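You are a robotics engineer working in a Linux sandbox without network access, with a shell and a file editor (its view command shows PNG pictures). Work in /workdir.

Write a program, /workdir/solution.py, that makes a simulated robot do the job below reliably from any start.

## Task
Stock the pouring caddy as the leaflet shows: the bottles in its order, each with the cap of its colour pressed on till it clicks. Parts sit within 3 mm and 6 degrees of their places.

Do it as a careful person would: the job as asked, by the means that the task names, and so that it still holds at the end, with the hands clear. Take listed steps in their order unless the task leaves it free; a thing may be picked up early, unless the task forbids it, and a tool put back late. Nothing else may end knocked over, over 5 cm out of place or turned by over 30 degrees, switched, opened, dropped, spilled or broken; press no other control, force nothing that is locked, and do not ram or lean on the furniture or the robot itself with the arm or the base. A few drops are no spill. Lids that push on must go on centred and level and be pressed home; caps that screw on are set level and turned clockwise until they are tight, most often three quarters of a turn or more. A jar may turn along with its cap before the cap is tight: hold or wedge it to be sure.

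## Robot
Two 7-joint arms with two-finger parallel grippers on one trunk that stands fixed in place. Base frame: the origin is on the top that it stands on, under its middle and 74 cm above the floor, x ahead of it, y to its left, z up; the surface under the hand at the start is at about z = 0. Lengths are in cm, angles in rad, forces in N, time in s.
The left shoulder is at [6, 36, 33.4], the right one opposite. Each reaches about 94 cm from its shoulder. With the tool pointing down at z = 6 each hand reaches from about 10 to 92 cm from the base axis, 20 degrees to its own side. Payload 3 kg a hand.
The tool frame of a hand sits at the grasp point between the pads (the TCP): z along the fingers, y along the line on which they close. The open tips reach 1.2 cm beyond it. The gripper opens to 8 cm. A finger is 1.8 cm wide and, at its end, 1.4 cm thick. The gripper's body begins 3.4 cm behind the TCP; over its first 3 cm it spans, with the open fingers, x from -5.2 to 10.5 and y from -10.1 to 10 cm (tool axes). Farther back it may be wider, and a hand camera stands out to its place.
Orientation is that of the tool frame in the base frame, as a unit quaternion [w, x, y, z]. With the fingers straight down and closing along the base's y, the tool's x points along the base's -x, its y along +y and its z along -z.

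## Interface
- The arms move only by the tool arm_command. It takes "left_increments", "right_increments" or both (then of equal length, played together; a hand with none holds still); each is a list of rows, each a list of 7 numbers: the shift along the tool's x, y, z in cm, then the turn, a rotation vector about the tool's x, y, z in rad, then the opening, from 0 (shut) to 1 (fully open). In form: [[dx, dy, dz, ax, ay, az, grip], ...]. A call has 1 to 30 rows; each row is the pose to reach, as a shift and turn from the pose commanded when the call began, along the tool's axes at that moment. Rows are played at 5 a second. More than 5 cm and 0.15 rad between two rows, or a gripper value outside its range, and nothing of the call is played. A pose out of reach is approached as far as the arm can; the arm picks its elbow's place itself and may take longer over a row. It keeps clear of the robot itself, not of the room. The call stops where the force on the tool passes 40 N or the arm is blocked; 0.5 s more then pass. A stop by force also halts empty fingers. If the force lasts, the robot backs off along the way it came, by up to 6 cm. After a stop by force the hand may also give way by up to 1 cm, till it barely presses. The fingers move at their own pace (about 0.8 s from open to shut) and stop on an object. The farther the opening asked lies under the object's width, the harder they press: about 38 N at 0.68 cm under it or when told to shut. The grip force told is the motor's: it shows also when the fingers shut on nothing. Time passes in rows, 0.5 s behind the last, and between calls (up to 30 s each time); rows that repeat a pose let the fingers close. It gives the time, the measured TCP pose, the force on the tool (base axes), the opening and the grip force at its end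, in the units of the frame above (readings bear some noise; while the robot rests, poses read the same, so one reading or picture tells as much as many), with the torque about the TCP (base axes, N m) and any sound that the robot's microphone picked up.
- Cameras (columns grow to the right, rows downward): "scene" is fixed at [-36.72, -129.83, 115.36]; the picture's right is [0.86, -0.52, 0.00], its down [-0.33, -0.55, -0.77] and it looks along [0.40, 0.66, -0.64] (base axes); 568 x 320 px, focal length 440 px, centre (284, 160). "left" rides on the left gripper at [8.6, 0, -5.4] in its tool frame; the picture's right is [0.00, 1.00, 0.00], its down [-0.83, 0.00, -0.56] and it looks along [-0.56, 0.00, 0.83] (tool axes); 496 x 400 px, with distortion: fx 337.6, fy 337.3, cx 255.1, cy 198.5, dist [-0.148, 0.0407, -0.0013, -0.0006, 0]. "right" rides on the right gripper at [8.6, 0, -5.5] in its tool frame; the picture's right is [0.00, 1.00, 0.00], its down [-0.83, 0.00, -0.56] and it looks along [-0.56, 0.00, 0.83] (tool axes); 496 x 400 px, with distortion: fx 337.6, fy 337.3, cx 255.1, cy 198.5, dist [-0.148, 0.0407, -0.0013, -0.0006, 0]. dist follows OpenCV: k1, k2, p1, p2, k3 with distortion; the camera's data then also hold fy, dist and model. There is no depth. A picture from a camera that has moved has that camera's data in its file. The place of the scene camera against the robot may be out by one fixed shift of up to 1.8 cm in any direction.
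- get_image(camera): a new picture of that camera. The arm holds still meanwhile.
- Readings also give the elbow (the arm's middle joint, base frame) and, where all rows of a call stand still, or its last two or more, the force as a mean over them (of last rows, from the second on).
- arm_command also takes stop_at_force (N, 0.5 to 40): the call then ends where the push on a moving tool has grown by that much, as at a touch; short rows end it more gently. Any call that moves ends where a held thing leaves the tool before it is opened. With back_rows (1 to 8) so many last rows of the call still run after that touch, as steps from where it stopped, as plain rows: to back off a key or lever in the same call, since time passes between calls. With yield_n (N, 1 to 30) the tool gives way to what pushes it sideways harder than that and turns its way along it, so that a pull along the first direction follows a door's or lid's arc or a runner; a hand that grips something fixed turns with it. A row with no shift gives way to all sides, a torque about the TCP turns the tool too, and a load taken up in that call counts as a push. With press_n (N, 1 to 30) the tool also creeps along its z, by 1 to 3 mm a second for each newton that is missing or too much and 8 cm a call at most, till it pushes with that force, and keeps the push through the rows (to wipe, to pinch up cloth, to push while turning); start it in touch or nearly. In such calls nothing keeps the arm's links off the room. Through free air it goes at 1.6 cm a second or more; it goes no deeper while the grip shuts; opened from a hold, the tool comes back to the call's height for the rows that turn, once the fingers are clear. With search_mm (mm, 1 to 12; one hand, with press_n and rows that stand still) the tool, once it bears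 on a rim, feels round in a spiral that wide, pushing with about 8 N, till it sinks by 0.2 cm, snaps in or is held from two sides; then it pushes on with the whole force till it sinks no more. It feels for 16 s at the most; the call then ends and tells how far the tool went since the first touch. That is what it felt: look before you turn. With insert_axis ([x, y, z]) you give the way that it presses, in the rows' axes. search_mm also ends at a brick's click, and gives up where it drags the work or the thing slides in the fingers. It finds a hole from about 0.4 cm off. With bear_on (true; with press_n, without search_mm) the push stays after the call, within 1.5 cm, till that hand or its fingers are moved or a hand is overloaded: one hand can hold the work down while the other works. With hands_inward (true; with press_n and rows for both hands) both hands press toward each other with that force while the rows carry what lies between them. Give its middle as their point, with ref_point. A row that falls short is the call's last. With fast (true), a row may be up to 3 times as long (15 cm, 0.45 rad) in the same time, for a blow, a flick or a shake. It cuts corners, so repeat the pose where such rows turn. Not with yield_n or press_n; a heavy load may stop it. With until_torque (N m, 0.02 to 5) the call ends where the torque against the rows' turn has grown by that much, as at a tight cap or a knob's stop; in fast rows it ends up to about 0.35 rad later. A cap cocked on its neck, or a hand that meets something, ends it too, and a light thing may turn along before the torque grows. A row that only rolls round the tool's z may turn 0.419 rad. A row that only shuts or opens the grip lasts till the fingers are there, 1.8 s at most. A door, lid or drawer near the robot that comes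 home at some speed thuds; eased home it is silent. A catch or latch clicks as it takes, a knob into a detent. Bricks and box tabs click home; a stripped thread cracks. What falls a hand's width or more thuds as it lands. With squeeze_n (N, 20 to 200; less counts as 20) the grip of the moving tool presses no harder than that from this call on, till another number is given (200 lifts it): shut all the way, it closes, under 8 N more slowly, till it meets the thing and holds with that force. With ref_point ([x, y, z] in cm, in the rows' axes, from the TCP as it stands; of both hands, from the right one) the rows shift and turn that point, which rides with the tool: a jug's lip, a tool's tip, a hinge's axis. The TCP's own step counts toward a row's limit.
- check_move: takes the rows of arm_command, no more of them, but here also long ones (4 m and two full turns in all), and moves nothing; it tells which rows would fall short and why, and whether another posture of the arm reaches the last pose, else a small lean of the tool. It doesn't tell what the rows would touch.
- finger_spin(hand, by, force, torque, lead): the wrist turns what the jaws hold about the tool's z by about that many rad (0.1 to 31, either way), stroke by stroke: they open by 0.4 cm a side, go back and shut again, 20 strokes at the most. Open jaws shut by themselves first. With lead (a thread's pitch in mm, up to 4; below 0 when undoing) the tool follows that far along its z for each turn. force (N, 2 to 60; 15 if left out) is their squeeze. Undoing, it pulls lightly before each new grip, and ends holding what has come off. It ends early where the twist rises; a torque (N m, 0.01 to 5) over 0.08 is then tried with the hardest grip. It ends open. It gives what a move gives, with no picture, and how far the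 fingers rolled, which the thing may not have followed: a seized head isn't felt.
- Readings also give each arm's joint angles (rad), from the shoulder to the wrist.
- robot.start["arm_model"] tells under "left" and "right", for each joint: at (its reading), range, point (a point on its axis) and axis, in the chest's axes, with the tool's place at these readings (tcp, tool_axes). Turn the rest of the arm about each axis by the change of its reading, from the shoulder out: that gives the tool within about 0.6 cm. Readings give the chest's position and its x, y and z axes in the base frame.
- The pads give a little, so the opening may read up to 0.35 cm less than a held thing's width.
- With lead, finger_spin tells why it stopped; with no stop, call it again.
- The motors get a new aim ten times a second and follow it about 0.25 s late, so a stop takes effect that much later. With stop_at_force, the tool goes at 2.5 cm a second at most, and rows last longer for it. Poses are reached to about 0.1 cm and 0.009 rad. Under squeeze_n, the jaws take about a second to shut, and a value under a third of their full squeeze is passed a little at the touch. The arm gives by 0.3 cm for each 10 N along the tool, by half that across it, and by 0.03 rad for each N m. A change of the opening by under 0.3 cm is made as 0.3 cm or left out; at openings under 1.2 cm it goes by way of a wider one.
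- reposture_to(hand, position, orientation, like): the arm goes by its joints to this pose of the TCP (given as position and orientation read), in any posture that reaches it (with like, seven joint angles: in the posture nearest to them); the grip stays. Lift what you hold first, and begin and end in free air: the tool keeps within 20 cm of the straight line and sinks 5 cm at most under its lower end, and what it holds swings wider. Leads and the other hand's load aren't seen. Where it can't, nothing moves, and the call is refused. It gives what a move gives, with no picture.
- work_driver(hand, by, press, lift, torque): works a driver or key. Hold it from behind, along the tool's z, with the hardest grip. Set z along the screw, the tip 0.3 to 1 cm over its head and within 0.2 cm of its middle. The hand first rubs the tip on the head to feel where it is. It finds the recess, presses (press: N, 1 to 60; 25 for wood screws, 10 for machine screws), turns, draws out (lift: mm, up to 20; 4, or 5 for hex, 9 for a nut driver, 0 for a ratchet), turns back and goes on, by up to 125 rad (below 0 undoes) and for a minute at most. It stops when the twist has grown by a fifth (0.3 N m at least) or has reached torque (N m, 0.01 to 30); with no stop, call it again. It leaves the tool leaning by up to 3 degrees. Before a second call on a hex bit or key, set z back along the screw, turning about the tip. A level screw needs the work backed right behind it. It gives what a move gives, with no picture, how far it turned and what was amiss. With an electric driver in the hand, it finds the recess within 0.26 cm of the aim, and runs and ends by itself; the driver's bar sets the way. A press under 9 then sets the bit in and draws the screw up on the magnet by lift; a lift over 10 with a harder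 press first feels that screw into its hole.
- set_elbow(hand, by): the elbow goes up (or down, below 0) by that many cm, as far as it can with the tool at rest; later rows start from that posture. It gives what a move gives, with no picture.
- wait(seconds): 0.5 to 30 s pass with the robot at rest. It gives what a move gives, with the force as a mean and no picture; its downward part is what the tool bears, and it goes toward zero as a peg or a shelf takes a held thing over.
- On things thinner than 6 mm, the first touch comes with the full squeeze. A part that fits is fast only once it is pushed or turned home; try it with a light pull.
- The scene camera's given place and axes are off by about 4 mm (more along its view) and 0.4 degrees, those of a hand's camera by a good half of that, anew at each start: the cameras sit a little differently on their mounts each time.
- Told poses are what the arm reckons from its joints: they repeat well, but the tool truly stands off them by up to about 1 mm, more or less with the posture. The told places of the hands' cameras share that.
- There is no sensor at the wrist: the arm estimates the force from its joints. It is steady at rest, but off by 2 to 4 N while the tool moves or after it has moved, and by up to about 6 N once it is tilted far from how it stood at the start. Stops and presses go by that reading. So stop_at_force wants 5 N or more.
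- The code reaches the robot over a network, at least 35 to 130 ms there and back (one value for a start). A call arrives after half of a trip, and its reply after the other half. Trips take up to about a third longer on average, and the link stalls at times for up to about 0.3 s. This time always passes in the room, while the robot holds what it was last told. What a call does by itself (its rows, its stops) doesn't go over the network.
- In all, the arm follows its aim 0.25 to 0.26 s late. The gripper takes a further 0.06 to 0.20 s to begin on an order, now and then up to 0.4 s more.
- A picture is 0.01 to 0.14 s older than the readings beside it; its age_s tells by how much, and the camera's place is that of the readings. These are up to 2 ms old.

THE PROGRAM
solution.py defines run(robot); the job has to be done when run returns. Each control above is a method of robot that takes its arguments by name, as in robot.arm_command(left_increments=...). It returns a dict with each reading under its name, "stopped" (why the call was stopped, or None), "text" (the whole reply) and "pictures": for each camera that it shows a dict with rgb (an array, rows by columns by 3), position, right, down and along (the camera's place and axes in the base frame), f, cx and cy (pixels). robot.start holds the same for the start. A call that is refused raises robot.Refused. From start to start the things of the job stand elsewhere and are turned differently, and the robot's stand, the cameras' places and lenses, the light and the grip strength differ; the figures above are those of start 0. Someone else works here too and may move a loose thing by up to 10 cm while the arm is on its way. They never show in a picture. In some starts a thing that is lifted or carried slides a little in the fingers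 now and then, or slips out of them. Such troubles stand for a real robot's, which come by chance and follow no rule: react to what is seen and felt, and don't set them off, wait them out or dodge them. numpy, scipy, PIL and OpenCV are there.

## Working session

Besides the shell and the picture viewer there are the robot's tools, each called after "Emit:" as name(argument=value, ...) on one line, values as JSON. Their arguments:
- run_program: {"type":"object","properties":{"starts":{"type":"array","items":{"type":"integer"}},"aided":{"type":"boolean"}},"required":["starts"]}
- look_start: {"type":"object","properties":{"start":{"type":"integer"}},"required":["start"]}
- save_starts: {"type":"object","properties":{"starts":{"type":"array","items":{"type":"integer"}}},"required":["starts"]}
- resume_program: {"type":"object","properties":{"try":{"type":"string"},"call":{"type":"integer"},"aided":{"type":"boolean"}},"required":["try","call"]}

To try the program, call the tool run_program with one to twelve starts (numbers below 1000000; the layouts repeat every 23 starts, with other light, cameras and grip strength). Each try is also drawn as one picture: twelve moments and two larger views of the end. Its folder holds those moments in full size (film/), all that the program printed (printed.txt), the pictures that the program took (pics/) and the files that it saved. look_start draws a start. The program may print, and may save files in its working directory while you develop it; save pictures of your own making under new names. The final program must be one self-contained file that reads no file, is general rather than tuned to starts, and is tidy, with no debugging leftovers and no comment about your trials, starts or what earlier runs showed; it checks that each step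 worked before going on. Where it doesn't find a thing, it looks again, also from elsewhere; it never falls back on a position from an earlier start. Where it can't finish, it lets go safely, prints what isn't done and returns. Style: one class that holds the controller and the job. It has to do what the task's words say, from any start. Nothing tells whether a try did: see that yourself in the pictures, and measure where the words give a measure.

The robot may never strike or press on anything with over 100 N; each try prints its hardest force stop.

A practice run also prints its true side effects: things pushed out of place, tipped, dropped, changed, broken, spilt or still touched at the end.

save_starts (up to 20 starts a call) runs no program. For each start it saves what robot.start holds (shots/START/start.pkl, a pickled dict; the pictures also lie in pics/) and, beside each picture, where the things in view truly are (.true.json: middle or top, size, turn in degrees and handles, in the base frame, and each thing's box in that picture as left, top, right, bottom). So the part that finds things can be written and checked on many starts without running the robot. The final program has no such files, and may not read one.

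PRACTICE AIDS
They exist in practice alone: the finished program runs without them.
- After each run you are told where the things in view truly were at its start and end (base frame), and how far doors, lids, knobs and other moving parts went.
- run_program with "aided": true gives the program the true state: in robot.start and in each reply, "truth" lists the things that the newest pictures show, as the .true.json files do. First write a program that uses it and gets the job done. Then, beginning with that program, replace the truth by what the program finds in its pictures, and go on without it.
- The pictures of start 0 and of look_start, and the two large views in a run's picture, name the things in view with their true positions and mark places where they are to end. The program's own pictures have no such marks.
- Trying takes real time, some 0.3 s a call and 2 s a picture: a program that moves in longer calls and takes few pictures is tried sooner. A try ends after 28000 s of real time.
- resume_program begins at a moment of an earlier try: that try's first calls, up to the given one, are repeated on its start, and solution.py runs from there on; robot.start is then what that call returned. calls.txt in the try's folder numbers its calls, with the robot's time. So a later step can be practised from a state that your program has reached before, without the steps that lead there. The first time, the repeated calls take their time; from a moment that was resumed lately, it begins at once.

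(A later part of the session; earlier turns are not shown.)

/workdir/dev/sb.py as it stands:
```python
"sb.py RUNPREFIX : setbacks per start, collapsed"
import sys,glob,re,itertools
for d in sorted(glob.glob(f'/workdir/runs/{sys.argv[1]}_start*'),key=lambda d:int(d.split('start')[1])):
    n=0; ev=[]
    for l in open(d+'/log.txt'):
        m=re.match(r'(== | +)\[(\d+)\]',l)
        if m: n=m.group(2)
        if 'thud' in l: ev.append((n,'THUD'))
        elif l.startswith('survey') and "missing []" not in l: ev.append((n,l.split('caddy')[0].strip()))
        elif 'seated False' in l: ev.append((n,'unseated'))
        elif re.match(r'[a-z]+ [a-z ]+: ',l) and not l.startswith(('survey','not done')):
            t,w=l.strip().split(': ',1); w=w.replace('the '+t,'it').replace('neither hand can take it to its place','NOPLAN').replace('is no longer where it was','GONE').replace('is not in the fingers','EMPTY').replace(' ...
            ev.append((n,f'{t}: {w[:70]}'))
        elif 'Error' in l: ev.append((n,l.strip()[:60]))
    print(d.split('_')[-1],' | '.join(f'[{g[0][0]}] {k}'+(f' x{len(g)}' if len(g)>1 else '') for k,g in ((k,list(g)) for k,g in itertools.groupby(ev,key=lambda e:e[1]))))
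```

```bash
cd /workdir && cat src/70* src/80*
```

```text
    # ---- planning picks and places

    def obstacles(self, thing):
        """What a hand at the thing must keep clear of, the arms aside."""
        return Solids(TRUNK + [zone._replace(pad=BERTH - 0.2) for zone in FOOT_ZONES] + self.room_solids + self.solids(thing))

    def reach(self, hand, grip, thing, poses, costs=(0.0,), head_on=False):
        """The cheapest way to hold the thing by that grip in one of the poses: from straight above, or head on along the fingers."""
        poses = (np.array(poses)[:, None] @ thing.shape.turns).reshape(-1, 4, 4)
        tools = poses @ grip.pose
        costs = np.repeat(costs, len(thing.shape.turns)) + grip.cost + 3 * np.abs(tools[:, 2, 1])
        lifts = -tools[:, :3, 2] if head_on else np.tile(UP, (len(tools), 1))
        usable = np.flatnonzero(is_over_table(tools, grip))
        if not len(usable):
            return None
        spheres, scene = hand_spheres(opening_for(grip)), self.obstacles(thing)
        for part, least, wanted in ((spheres[:len(HAND_SPHERES)], 0.25, 0.8), (spheres[len(HAND_SPHERES):], 0.05, 0.3)):
            centres = np.hstack([carry(tools[usable], part[:, :3]) + run * lifts[usable, None] for run in np.linspace(0, thing.shape.clearing, 3)])
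            gaps = scene.room(centres, np.tile(part[:, 3], 3))
            costs[usable] += 3 * np.exp(-np.maximum(gaps, 0) / wanted)
            usable = usable[gaps > least]
            if not len(usable):
                return None
        postures, index = solve_postures(hand, tools[usable], 41)
        costs = costs[usable[index]] + self.effort(hand, postures)
        order = np.argsort(costs)
        best = np.r_[order[:300], order[300::len(order) // 400 + 1]]
        chosen = usable[index[best]]
        for park in self.parks(OTHER[hand]) if len(best) else ():
            if found := self.descent(hand, grip, thing, park, postures[best], poses[chosen], lifts[chosen], costs[best]):
                return found
        return None

    def descent(self, hand, grip, thing, park, postures, poses, lifts, costs):
        """Of the postures that hold the thing in the poses, the cheapest to which the arm can come down."""
        scene, spheres = self.scene(hand, park, 0, thing), hand_spheres(opening_for(grip))
        gaps = arm_room(hand, postures, spheres[:7], *scene)
        if gaps.max() <= 0:
            return None
        postures, poses, lifts, costs = (values[gaps > 0] for values in (postures, poses, lifts, costs + 2 * np.exp(-np.maximum(gaps, 0) / 1.5)))
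        loaded, tools = with_load(spheres, thing, grip), poses @ grip.pose
        full = CRUISE - (carry(tools[0], loaded[:, :3])[:, 2] - loaded[:, 3]).min()
        runs = np.linspace(0, max(full, 7), 13)[:, None, None]
        beyond = np.maximum(runs - thing.shape.clearing, 0)
        is_beyond = beyond.ravel() > 0
        outward = unit((tools - ARM_FOOT[hand])[:, :3, 3] * (1, 1, 0))
        for extra, slant in enumerate((0 * outward, -tools[:, :3, 2] * (1, 1, 0), outward, 2 * outward - 0.5 * UP, np.eye(3)[0] + 0 * outward)):
            paths, counts = follow(hand, postures, shifts((runs - beyond) * lifts + beyond * (UP + slant)) @ tools)
            totals, found = costs + 0.15 * (len(runs) - counts), []
            hopeful = [option for option in np.argsort(totals) if counts[option] > 4]
            for option in hopeful[:8] + hopeful[8::6]:
                if found and totals[option] > min(found)[0]:
                    break
                path, steps = paths[option, :counts[option]], slice(counts[option])
                gaps = np.where(is_beyond[steps], arm_room(hand, path, loaded, *scene), arm_room(hand, path, spheres, *scene))
                to_thing = arm_room(hand, path, spheres, Solids(replace(thing, pose=poses[option]).solids))
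                is_open = np.cumprod((gaps > np.linspace(-0.2, 0.8, 13)[steps]) & (to_thing > -0.1)) > 0
                tops = np.flatnonzero(is_open & is_beyond[steps] & (np.minimum(gaps, to_thing) > 1.5))
                if len(tops) and is_open[4]:
                    found.append((costs[option] + 0.15 * (len(runs) - 1 - tops[-1]), option, tops[-1]))
            if found:
                cost, option, top = min(found)
                return Reach(cost + min(extra, 1), hand, grip, poses[option], paths[option, top], park, lifts[option])
        return None

    def snatches(self, cap):
        """Ways to get a cap out of a corner with a loose grip, whichever way it lies: random tries, of which the roomiest breed."""
        low, high = np.array([(0, -1.1, -0.9, 0.5), (2 * np.pi, 1.1, 0.9, 0.85)])
        grip = Grip(shift(z=1.8) @ DOWN, 2.8, 5, True)
        spheres, scene = hand_spheres(opening_for(grip)), self.obstacles(cap)
        tries = self.rng.uniform(low, high, (2500, 4))
        for count in (80, 60, 0):
            yaws, tilts, offsets, heights = tries.T
            tools = shift(*cap.middle) @ turn("z", yaws) @ shifts(np.c_[offsets, 0 * offsets, heights]) @ turn("y", tilts) @ DOWN
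            gaps = scene.room(carry(tools, spheres[:, :3]), spheres[:, 3]) - 9 * ~is_over_table(tools, grip)
            order = np.argsort(-np.minimum(gaps, 0.6) - self.rng.uniform(0, 0.1, len(gaps)))
            tries = np.clip(tries[order[:count]].repeat(12, 0) + self.rng.normal(size=(12 * count, 4)) * (0.1, 0.07, 0.15, 0.1), low, high)
        stand_in, chosen = replace(cap, shape=replace(CAP, spins=1)), order[:240]
        poses, costs = tools[chosen] @ inverse(grip.pose), 3 * offsets[chosen] ** 2 + 3 * (heights[chosen] - 0.5)
        found = filter(None, (self.reach(hand, grip, stand_in, poses[part::2], costs[part::2], True) for hand in HANDS for part in (0, 1)))
        return [pick._replace(pose=cap.pose, grip=grip._replace(pose=inverse(cap.pose) @ pick.pose @ grip.pose)) for pick in found]

    def reach_seat(self, hand, grip, thing):
        """Like reach, for the thing's seat; what slides in far may be let go above it."""
        drops = np.arange(0, max(thing.shape.entry - 1.5, 0.1), 0.5)
        return None if grip.loose else self.reach(hand, grip, thing, [shift(z=drop) @ thing.goal for drop in drops], drops)

    def free_places(self, thing, avoid=()):
        """Places on the table where the thing can be put down, the roomy ones near the caddy first."""
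        clearance = CELL * ndimage.distance_transform_edt(np.pad(self.free, 1))[1:-1:10, 1:-1:10].ravel()
        places = self.grid[::10, ::10].reshape(-1, 3)
        around_it = Solids(self.solids(thing) + TRUNK + FOOT_ZONES + [drum(14, 0, 5, shift(*place)) for place in avoid])
        clearance = np.minimum(clearance, around_it.room(places[:, None] + UP, np.array([7.0])) + 7)
        order = np.argsort(0.5 * norm(places - self.caddy.middle) - 4 * clearance + np.abs(places[:, 0] - 35))
        chosen = []
        for place in places[order][clearance[order] > min(thing.shape.radius, 4) + 2]:
            if all(norm(place - other) > 9 for other in chosen):
                chosen.append(place)
        return chosen[:10]

    def reach_stopover(self, hand, grip, thing, avoid=()):
        """A way to put the thing down: best so that it can be seated from there, else as near to its usual rest as may be."""
        finishers, options = self.finishers(thing), []
        rank = thing.shape.best_rest(grip)
        for place in self.free_places(thing, avoid):
            for rest in thing.shape.rests[rank:max(rank + 1, 2)]:
                for angle in around(1 if thing.shape.spins == ROUND and abs(rest[2, 2]) > 0.9 else 8):
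                    pose = shift(*place) @ turn("z", angle) @ rest
                    if put := self.reach(hand, grip, thing, [pose]):
                        takes = filter(None, (self.reach(*finisher, thing, [pose], head_on=True) for finisher in finishers))
                        options.append(put._replace(cost=put.cost + min((take.cost for take in takes), default=30 + rest[2, 2] ** 2)))
            if sum(option.cost < 30 or rank or not finishers for option in options) > 2:
                break
        return min(options, key=lambda option: option.cost, default=None)

    def finishers(self, thing):
        """The hands and the usual grips with which the thing can be seated, if what it belongs in is ready."""
        if thing.host is not self.caddy and thing.host not in self.done:
            return []
        return [(hand, grip) for hand in HANDS for grip in thing.shape.grips if self.reach_seat(hand, grip, thing)]

    def plan_pick(self, thing, avoid=()):
        """The best way to take the thing: so that it can be seated at once, else, or to clear some places, for a stopover."""
        picks = []
        for choice in (thing.shape.grips, thing.shape.spare_grips):
            direct = []
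            for grip, hand in itertools.product(sorted(choice, key=lambda grip: grip.cost), HANDS):
                if direct and 2 * grip.cost + 2 > min(direct)[0]:
                    break
                if pick := self.reach(hand, grip, thing, [thing.pose], head_on=thing.base is None):
                    picks.append(pick)
                    if put := not avoid and self.reach_seat(hand, grip, thing):
                        direct.append((pick.cost + put.cost, len(picks) - 1))
            if direct:
                return picks[min(direct)[1]]
            if any(pick.cost < 9 and not thing.shape.best_rest(pick.grip) for pick in picks):
                break
        else:
            if thing.shape is CAP:
                picks += self.snatches(thing)
        for pick in sorted(picks, key=lambda pick: pick.cost + 6 * thing.shape.best_rest(pick.grip))[:6]:
            if self.reach_stopover(pick.hand, pick.grip, thing, avoid):
                return pick
        return None

    # ---- picking and placing

    def held(self):
        """The load, as it is now in the hand."""
        return replace(self.load.thing, pose=self.tool(self.load.hand) @ inverse(self.load.grip.pose))

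    def settle(self, hand, goal, point, tolerance):
        """Nudges the tool until a point that rides with it is where it would be with the tool at the goal."""
        for _ in range(4):
            tool = self.tool(hand)
            miss = (carry(goal, [point]) - carry(tool, [point]))[0]
            if norm(miss * (1, 1, 0.4)) < tolerance:
                break
            self.glide(hand, shift(*0.8 * miss) @ tool)

    def check_load(self):
        thing, hand, grip = self.load
        if not max(grip.width - (1.5 if grip.loose else 0.5), 0.08) < self.read(hand, "finger_gap") < grip.width + 0.3:
            self.last_seen[thing] = self.held().middle
            self.load = None
            raise Setback(f"the {thing} is not in the fingers")

    def pick(self, thing, way):
        _, hand, grip, pose, posture, park, lift = way
        hold, clearing = inverse(thing.pose) @ pose @ grip.pose, thing.shape.clearing
        self.travel(hand, posture, park)
        self.review(self.picture(hand), thing)
        if norm((thing.pose @ hold - pose @ grip.pose)[:3, 3]) > 1.2:
            raise Setback(f"the {thing} has shifted")
        self.opening[hand] = opening_for(grip)
        self.come_down(hand, thing.pose @ hold, lift, clearing)
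        self.review(self.picture(hand), thing)
        goal = thing.pose @ hold
        self.approach(hand, shift(*(clearing - 0.5) * lift) @ goal, goal, stride=0.7, stop_at_force=7)
        self.settle(hand, goal, np.zeros(3), 0.13)
        slack = inverse(goal) @ self.tool(hand)
        self.set_fingers(hand, 0, squeeze_n=thing.shape.squeeze)
        self.load = Load(thing, hand, grip._replace(pose=grip.pose @ shift(slack[0, 3], 0, slack[2, 3])))
        self.move(thing, None)
        thing.base, self.misses = None, 0
        self.check_load()
        self.rise(hand)
        self.check_load()

    def aim(self, host):
        """Looks at the load and at what it goes into, and corrects where both are taken to be."""
        thing, hand, grip = self.load
        picture = self.picture(hand)
        self.check_load()
        spin = 0.01 * (thing.shape.spins < ROUND)
        axes = shift(*picture.tool[:3, 3]) @ turn("z", heading(picture.tool[:3, 1]) - np.pi / 2)
        kept, slid = (0.015, 0.015, 0.02, 0.008, 0.012, spin), (0.08, 0.03, 0.35, 0.01, 0.06, spin)
        found = clearest(*(sight(self.held(), [picture], self.solids(), spread, axes, TRUST) for spread in (kept, slid)))
        if found.score > 0.4 * thing.shape.sure and not grip.loose:
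            self.load = Load(thing, hand, grip._replace(pose=inverse(found.pose) @ picture.tool))
        self.review(picture, host)
        if host and host.base:
            spread = np.add(sliding(host, 0.04), (0, 0, 0.02, 0, 0, 0))
            self.move(host, fit(host, [picture], self.solids(host) + self.held().solids, spread).pose)

    def edge_in(self, rim):
        """Works a sharp-edged load over the rim, one corner first; where that meets the rim, it tries a little to the side."""
        thing, hand, grip = self.load
        corners, steps = (np.array(column) for column in zip(*thing.shape.ways_in))
        tools = rim @ steps @ grip.pose
        canted = follow(hand, np.tile(self.posture(hand), (len(tools), 1)), [tools[:, 1]] * 2)[0][:, -1]
        gaps = np.minimum(arm_room(hand, canted, hand_spheres(grip.width), *self.scene(hand, self.posture(OTHER[hand]), 0)), 20 * limit_room(canted).min(1) - 0.5)
        best = np.argmax(np.minimum(gaps, 1) - 0.1 * norm((corners - grip.pose[:3, 3])[:, :2]))
        if gaps[best] < 0:
            return
        aside = unit(np.cross(UP, rim[:3, :3] @ corners[best]))
        for offset in (0, 0.09, -0.09, 0.18, -0.18):
            goal = shift(*offset * aside) @ tools[best, 0]
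            self.approach(hand, shift(z=0.4 * bool(offset)) @ self.tool(hand), goal, stride=0.7)
            self.settle(hand, goal, carry(inverse(grip.pose), [corners[best]])[0], 0.045)
            _, dipped, pressed, upright, centred = tools[best] @ inverse(tools[best, 0]) @ self.tool(hand)
            if not self.glide(hand, dipped, stride=0.2, stop_at_force=6):
                self.glide(hand, pressed, stride=0.2, start=dipped)
                if not self.glide(hand, upright, centred, stride=0.2, start=pressed, stop_at_force=12):
                    return
                break
        self.misses += 1
        raise Setback(f"the {thing} does not go in")

    def slide_in(self, pose, entry):
        """Lowers the load to that pose, feeling for the opening if it meets the rim."""
        thing, hand, _ = self.load
        for force in (7, 14):
            self.glide(hand, shift(z=pose[2, 3] - self.held().pose[2, 3] - 0.1) @ self.tool(hand), stride=0.4, stop_at_force=force)
            self.check_load()
            off = (self.held().pose - pose)[:3, 3]
            if off[2] < max(0.4, min(0.8, entry / 2)) and norm(off[:2]) < 0.7:
                return
            if force == 7 and off[2] > entry - 0.6 > 0:
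                self.play(hand, np.zeros((2, 6)), press_n=8, search_mm=min(4 + 2 * self.misses, 9), insert_axis=(-self.tool(hand)[2, :3]).tolist())
                self.check_load()
        self.misses += 1
        raise Setback(f"the {thing} does not go in")

    def press_on(self):
        """Presses the cap in the fingers down, ever harder, until it clicks."""
        cap, hand, _ = self.load
        for force in (22, 30, 37):
            if "snap" not in self.heard:
                self.glide(hand, shift(z=-1.8) @ self.tool(hand), stride=0.15, stop_at_force=force)
        if "snap" not in self.heard:
            self.misses += 1
            raise Setback(f"the {cap} has not clicked")

    def place(self, put, host):
        """Brings the load down as planned, into the host or onto the table, and lets go."""
        thing, hand, _ = self.load
        local = inverse(host.pose) @ put.pose if host else put.pose
        entry = thing.shape.entry - (put.pose - thing.goal)[2, 3] if host else 0
        self.travel(hand, put.posture, put.park)
        for height in (thing.shape.clearing, entry + 0.35):
            self.aim(host)
            pose = host.pose @ local if host else local
            self.come_down(hand, pose @ self.load.grip.pose, UP, height)
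        if host and thing.shape.corner and self.misses % 3 < 2:
            self.edge_in(shift(z=entry) @ pose)
        else:
            self.settle(hand, shift(z=height) @ pose @ self.load.grip.pose, inverse(self.load.grip.pose)[:3, 3], 0.045 if host else 0.3)
        self.heard = ""
        self.slide_in(pose, entry)
        if host and thing.shape is CAP:
            self.press_on()
            self.done.add(thing)
        self.set_fingers(hand, opening_for(self.load.grip))
        self.load = None
        self.move(thing, thing.goal if host else pose)
        thing.base = host
        self.rise(hand)
        self.set_fingers(hand, FULL_GAP)

    def take(self, thing):
        """Picks the thing up or, if it is hemmed in, the nearest of its neighbours that can be moved."""
        loose = [other for other in self.stock if other.pose is not None and other.base is None and other is not thing]
        for other in [thing] + sorted(loose, key=lambda other: norm(other.middle - thing.middle)):
            if norm(other.middle - thing.middle) < 22 and (way := self.plan_pick(other, [] if other is thing else [thing.middle])):
                return self.pick(other, way)
        raise Setback(f"neither hand can take the {thing} to its place")

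    def deliver(self, due):
        """Seats the load if it is the thing that is due and the grip allows it, else puts it down on the table."""
        thing, hand, grip = self.load
        seat = thing is due and self.reach_seat(hand, grip, thing)
        avoid = [] if thing is due else [due.middle]
        if stopover := (not seat or self.misses > 1) and self.reach_stopover(hand, grip, thing, avoid):
            self.place(stopover, None)
        elif seat:
            self.place(seat, thing.host)
        else:
            raise Setback(f"there is no place for the {thing}")

    # ---- the job

    def is_seated(self, thing):
        """Tells if the thing was last seen in its seat."""
        if thing.pose is None or thing.base is not thing.host or thing.shape is CAP:
            return False
        off = inverse(thing.goal) @ thing.pose
        return norm(off[:3, 3]) < 0.35 and lean(off) < 0.09

    def recover(self):
        """Gets the hands clear of the table after a setback."""
        for hand in HANDS:
            if self.load and self.load.hand == hand:
                with suppress(Setback):
                    self.check_load()
            if not self.load and self.opening[hand] == 0:
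                self.set_fingers(hand, max(self.read(hand, "finger_gap") + 0.8, 1.3))
            self.rise(hand)
            if not self.load and self.opening[hand] < FULL_GAP:
                self.set_fingers(hand, FULL_GAP)

    def step(self, thing):
        """Takes the thing one move nearer to its seat."""
        self.find_lost(thing)
        if not self.load and not self.is_seated(thing):
            if thing.shape is CAP and abs(thing.pose[2, 2]) < 0.5:
                self.face_cap(thing)
            self.take(thing)
        if self.load:
            hand = self.load.hand
            self.deliver(thing)
            if thing.base is thing.host and thing not in self.done and not self.is_near_seat(thing, [self.picture(hand)]):
                self.move(thing, None)
        if self.is_seated(thing):
            self.done.add(thing)

    def put_in(self, thing):
        for _ in range(ATTEMPTS):
            try:
                self.step(thing)
            except Setback as setback:
                print(f"{thing}: {setback}")
                self.recover()
            if thing in self.done:
                return
        if self.load:
            self.let_go()

    def let_go(self):
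        """Puts the load down on a free place of the table, however it is held."""
        thing, hand, grip = self.load
        for place in self.free_places(thing, self.held().middle):
            with suppress(Setback):
                if put := self.reach(hand, grip, thing, [shift(*place) @ turn("z", angle) for angle in around(4)], np.zeros(4)):
                    self.place(put, None)
                    self.move(thing, None)
                    return
            self.recover()
            if not self.load:
                return

    def start_up(self):
        """Lifts both hands and draws them back from whatever stands ahead."""
        for hand in HANDS:
            self.calibrate(hand, self.robot.start["pictures"][hand])
            pose = self.tool(hand)
            pose[2, 3] = max(pose[2, 3], 39)
            self.glide(hand, pose)
            pose[0, 3] = min(pose[0, 3], 44)
            self.glide(hand, pose)

    def work(self):
        self.start_up()
        self.survey()
        for thing in self.stock:
            if thing.host is self.caddy or thing.host in self.done:
                self.put_in(thing)
        for thing in self.stock:
            if thing not in self.done:
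                print(f"Not done: the {thing} is not in its place.")


def run(robot):
    CaddyStocker(robot).work()
```

```bash
cd /workdir && cat dev/hook.py dev/e3.py dev/build.py; python3 dev/sb.py 016 | cut -c1-220 | head -90
```

```text
# ==== DEV HOOK (not in the final build)
import pickle as _pickle, time as _time, traceback as _tb, base64 as _b64, zlib as _zlib
np.set_printoptions(precision=2, suppress=True, linewidth=220)
_LOG = open("log.txt", "w", buffering=1) if __name__ != "__off__" else None
_print = print
def print(*a): _print(*a, file=_LOG)
_NAMES = {"caddy": "pouring caddy", "split cup": "split cup", "divider": "cup divider", "stirrer": "paint stirrer",
          "measuring cup": "measuring cup", "strainer": "flower strainer", "canvas": "small black canvas"}


class _Recorder:
    def __init__(self, robot, first=0):
        self._r, self.log, self.n = robot, [], first
        self.Refused, self.start = robot.Refused, robot.start
        self.log.append(("start", {}, self.slim(robot.start)))
        self.truth = robot.start.get("truth")
        self.first = first

    @staticmethod
    def slim(r):
        r = dict(r)
        if r.get("pictures"):
            r["pictures"] = {c: {k: v for k, v in p.items() if k != "rgb"} for c, p in r["pictures"].items()}
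        return r

    def __getattr__(self, name):
        def f(**kw):
            self.n += 1
            try:
                r = getattr(self._r, name)(**kw)
            except self._r.Refused as e:
                self.log.append((name, kw, str(e))); print(f"  [{self.n}] REFUSED", name, str(e)[:150])
                raise
            self.log.append((name, kw, self.slim(r)))
            if r.get("truth") is not None: self.truth = r["truth"]
            if r.get("stopped"): print(f"  [{self.n}] STOP {name}: {r['stopped'].split('; the commanded')[0].replace('the force on the tool changed by as much as was asked', 'touch')}")
            if r.get("heard"): print(f"  [{self.n}] HEARD {r['heard']}")
            for line in (r.get("text") or "").split("\n"):
                if line and not line.startswith(("clock", "left", "right", "chest", "stops so far", "heard")) and name != "get_image" and "stopped" not in line[:10].lower(): print(f"  [{self.n}] TEXT {line[:200]}")
            return r
        return f


_clearest, _scores = clearest, []
def clearest(*s):
    _scores.append(np.array([x.score for x in s])); return _clearest(*s)


class _Dev(CaddyStocker):
    current = None
    notes, states, t0 = [], {}, _time.time()

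    def say(self, *a):
        print(f"  [{self.robot.n}]", *a)

    def true_of(self, thing, near):
        name = _NAMES.get(thing.shape.name) or f"{thing.colour} {'paint bottle' if thing.shape is BOTTLE else 'spout cap'}"
        T = [t for t in self.robot.truth or [] if t["name"] == name]
        return min(T, key=lambda t: norm(np.array(t["centre"]) - near), default=None)

    def err(self, thing):
        if thing is None or thing.pose is None: return ""
        t = self.true_of(thing, thing.middle)
        return f"{thing} err {thing.middle - t['centre']} tilt {t['tilt']}" if t else ""

    def plain(self):
        index = lambda t: None if t is None else self.things.index(t)
        return dict(things=[(t.pose, index(t.base)) for t in self.things], mount={h: m.copy() for h, m in self.mount.items()},
                    load=self.load and (index(self.load.thing), self.load.hand, tuple(self.load.grip)), wood=dict(self.wood))

    def picture(self, hand):
        p = super().picture(hand)
        self.notes.append((self.robot.n, self.plain()))
        return p

    def plan_pick(self, thing, avoid=()):
        t = _time.process_time(); r = super().plan_pick(thing, avoid)
        if not r: return self.say(f"no pick for {thing} {thing.middle}")
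        self.say(f"pick {thing} {thing.middle} {r.hand} lean {np.degrees(lean(r.pose @ r.grip.pose @ DOWN)):.0f} w{r.grip.width} cost {r.cost:.1f} q{r.posture} cpu {_time.process_time() - t:.1f}")
        return r

    def resight(self, thing, picture, solids):
        r = super().resight(thing, picture, solids)
        if thing is self.current or r.score < 0.6 * thing.shape.sure: self.say(f"resight {thing} {r.score:.2f} d {six_of(inverse(thing.pose) @ r.pose) * (1, 1, 1, 57.3, 57.3, 57.3)}")
        return r

    def settle(self, hand, goal, point, tolerance):
        n = self.robot.n; super().settle(hand, goal, point, tolerance)
        self.say(f"settle x{self.robot.n - n} miss {(carry(goal, [point]) - carry(self.tool(hand), [point]))[0]} rot {six_of(inverse(goal) @ self.tool(hand))[3:] * 57.3}", self.err(self.current) if not self.load else "")

    def aim(self, host):
        g = self.load.grip.pose; h = host and host.pose
        _scores.clear(); super().aim(host)
        d = six_of(inverse(self.load.grip.pose) @ g)
        self.say(f"aim {_scores[0]} gap {self.read(self.load.hand, 'finger_gap'):.2f} dgrip {d[:3]} {d[3:] * 57.3} dhost {host and (host.pose - h)[:3, 3]}", self.err(self.held()), self.err(host))

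    def place(self, put, host):
        self.say(f"put {'seat' if host else 'stopover'} {put.pose[:3, 3]} cost {put.cost:.1f} q{put.posture}")
        super().place(put, host)

    def set_fingers(self, hand, opening, **options):
        if self.load and opening > 0:
            self.say(f"release at {self.held().pose[:3, 3] - self.load.thing.goal[:3, 3]} F {self.read(hand, 'wrist_force')}")
        super().set_fingers(hand, opening, **options)

    def edge_in(self, rim):
        self._rim = rim
        try: super().edge_in(rim)
        finally: self._rim = None

    _rim = None
    def glide(self, hand, *goals, **options):
        r = super().glide(hand, *goals, **options)
        if r and "falls short" in r: self.say("SHORT", six_of(inverse(goals[-1]) @ self.tool(hand)), self.posture(hand))
        if self._rim is not None and options.get("stride") == 0.2:
            d = six_of(inverse(self._rim) @ self.held().pose); g = six_of(inverse(self._rim) @ goals[-1] @ inverse(self.load.grip.pose))
            self.say(f"edge at {d[:3]} {(d[3:] * 57.3).round(1)} lag {(d - g)[:3]} F {self._rim[:3, :3].T @ self.read(hand, 'wrist_force')}")
        return r

    def is_near_seat(self, thing, pictures):
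        r = super().is_near_seat(thing, pictures)
        self.say("seated", r and self.is_seated(thing), _scores[-1], thing.pose is not None and six_of(inverse(thing.goal) @ thing.pose) * (1, 1, 1, 57.3, 57.3, 57.3), self.err(thing))
        return r

    def step(self, thing):
        self.current = thing
        if not self.load:
            st = self.plain(); index = self.things.index
            st.update(reading={k: v for k, v in self.reading.items() if k not in ("pictures", "truth")}, opening=dict(self.opening), done=[index(t) for t in self.done],
                      last_seen={index(t): v for t, v in self.last_seen.items()}, room=[tuple(s) for s in self.room_solids], grid=(self.grid[0, 0], self.grid[-1, -1]), free=np.packbits(self.free),
                      data={k: v for k, v in self.pad_views["left"][0].data.items() if k != "rgb"}, thing=index(thing))
            self.states[self.robot.n] = st
        print(f"== [{self.robot.n}] t={self.reading['clock']:.0f} real={_time.time() - self.t0:.0f} {thing}")
        super().step(thing)

    def restore(self, st):
        T = self.things
        for t, (pose, base) in zip(T, st["things"]): t.pose, t.base = pose, None if base is None else T[base]
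        self.load = st["load"] and Load(T[st["load"][0]], st["load"][1], Grip(*st["load"][2]))
        self.mount, self.wood, self.opening = st["mount"], st["wood"], st["opening"]
        self.reading = {**st["reading"], **self.reading}
        self.done, self.last_seen = {T[i] for i in st["done"]}, {T[i]: v for i, v in st["last_seen"].items()}
        self.room_solids = [Solid(*s) for s in st["room"]]
        self.grid = table_grid(st["grid"][0], st["grid"][1] + CELL / 2)
        self.free = np.unpackbits(st["free"])[:self.grid[..., 0].size].reshape(self.grid.shape[:2]).astype(bool)
        view = Picture({**st["data"], "rgb": np.zeros((400, 496, 3), np.uint8)}, "left", np.eye(4), CAMERA, [])
        self.pad_views = {h: [view] * 5 for h in HANDS}

    def start_up(self):
        if not _STATE: super().start_up()

    def survey(self):
        if _STATE: return self.restore(_STATE)
        super().survey()
        print("survey: missing", [str(t) for t in self.things if t.pose is None], "caddy", self.caddy.middle)

    def put_in(self, thing):
        i = self.stock.index(thing)
        if thing in self.done or _STATE and i + 3 < _STATE["thing"]: return
        if _ONLY is None or i in _ONLY: super().put_in(thing)


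def run(robot):
    r = _Recorder(robot, _FIRST)
    c = _Dev(r)
    try:
        c.work()
    except Exception:
        _tb.print_exc(file=_LOG); _tb.print_exc(file=__import__("sys").stdout)
    _print("not done:", [str(t) for t in c.stock if t not in c.done])
    _print(f"END calls {r.n} t={c.reading['clock']:.0f} real={_time.time() - c.t0:.0f} cpu={_time.process_time():.0f}")
    _pickle.dump(dict(log=r.log, first=r.first, notes=c.notes, states=c.states), open("rec.pkl", "wb"))



_work = _Dev.work
def _drops(self):
    _work(self)
    self.notes.append(("drops", self.robot.n))
    rng = np.random.default_rng(int(abs(self.caddy.middle[1]) * 100))
    for i in (int(rng.integers(6)), 6 + int(rng.integers(6)), 19, 18, 17, 16, 15, 14, 13, 12):
        t = self.stock[i]; self.done.discard(t); self.current = t
        try:
            if t.pose is None: continue
            way = self.plan_pick(t)
            if not way: continue
            self.pick(t, way); hand = self.load.hand
            for _ in range(30):
                target = self.caddy.middle + rng.uniform((-14, -38, 0), (16, 38, 0)); tool = self.tool(hand); tool[:2, 3] = target[:2]; tool[2, 3] += 1.5
                Q, _i = solve_postures(hand, tool[None])
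                if len(Q): Q = Q[arm_room(hand, Q, self.spheres(hand), *self.scene(hand, self.posture(OTHER[hand]), 10)) > 1.5]
                if len(Q): self.swing(hand, Q[np.argmin(self.effort(hand, Q))]); break
            self.last_seen[t] = self.held().middle; self.opening[hand] = FULL_GAP; self.load = None
            self.play(hand, [np.r_[rng.normal(size=3) * (1, 1, 0), rng.normal(size=3) * 0.03] * k for k in (0.6, 1.2, 1.8)])
            self.call("wait", seconds=2); n = self.robot.n; pics = []
            for _ in range(3): pics += self.overview([self.last_seen[t][:2]], 36, pics)
            tr = self.true_of(t, self.last_seen[t])
            print("DROP", i, n, self.robot.n, self.last_seen[t], tr and {k: tr[k] for k in tr if k != "box"})
        except Setback as e:
            print("drop failed", t, e); self.recover()
            if self.load: self.set_fingers(self.load.hand, FULL_GAP); self.load = None
    self.notes = [n for n in self.notes if n[0] != "drops"]
_Dev.work = _drops
"usage: build.py final | dev [only=0,1,2] [resume=RUN:CALL (my numbering)] [exp=FILE]"
import sys,glob,pickle,base64,zlib
src=''.join(open(f).read() for f in sorted(glob.glob('/workdir/src/[0-9]*.py')))
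if sys.argv[1]=='dev':
    o=dict(a.split('=') for a in sys.argv[2:]); src+=open('/workdir/dev/hook.py').read()
    src+=f"_ONLY = {eval('['+o['only']+']') if 'only' in o else None}\n"
    if 'resume' in o:
        run,call=o['resume'].split(':'); call=int(call); d=pickle.load(open(f'/workdir/runs/{run}/rec.pkl','rb'))
        k=max(n for n in d['states'] if n<=call); st=d['states'][k]; log=d['log'][:call-d['first']+1]
        for n,note in d['notes']:
            if k<n<=call: st.update(note)
        for nm,kw,r in log:
            if isinstance(r,dict): st['reading'].update({a:b for a,b in r.items() if a not in('pictures','truth')})
            for h in('left','right'):
                if h+'_increments' in kw: st['opening'][h]=kw[h+'_increments'][-1][6]*8
        theirs=d.get('skew',0); theirs+=sum(isinstance(r,str) for _,_,r in log)
        print('resume_program call =',call-theirs)
        src+=f"_FIRST = {call-theirs}\n_STATE = _pickle.loads(_zlib.decompress(_b64.b64decode({base64.b64encode(zlib.compress(pickle.dumps(st)))!r})))\n"
    else: src+="_FIRST, _STATE = 0, None\n"
    if 'exp' in o: src+=open(o['exp']).read()
compile(src,'s','exec'); open('/workdir/solution.py','w').write(src); print(len(src.split('\n')),'lines')
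start1 [189] sky measuring cup: no free way for the left arm | [201] sky measuring cup: it GONE | [286] birch stirrer: it does not go in x2 | [371] THUD x8
start4 [0] survey: missing ['pink strainer'] | [44] white split cup: it GONE | [56] white split cup: it EMPTY x4 | [121] white split cup: the arm strays from its way | [223] black canvas: the left arm falls short | [227]
start5 [66] unseated | [289] THUD | [289] ValueError: matmul: Input operand 0 does not have enough dim
start6 [298] THUD x7
start8 [39] white split cup: the left arm falls short x2 | [54] white split cup: row 5 (right hand): the force on the tool changed by as much as was as | [68] white split cup: no free way for the right arm | [91] white s
start10 [289] THUD x7
start13 [292] THUD x3
start16 [309] THUD x3
start18 [236] unseated | [252] birch stirrer: the left arm falls short | [268] birch stirrer: it does not go in x2 | [341] THUD x6
start20 [370] THUD
```

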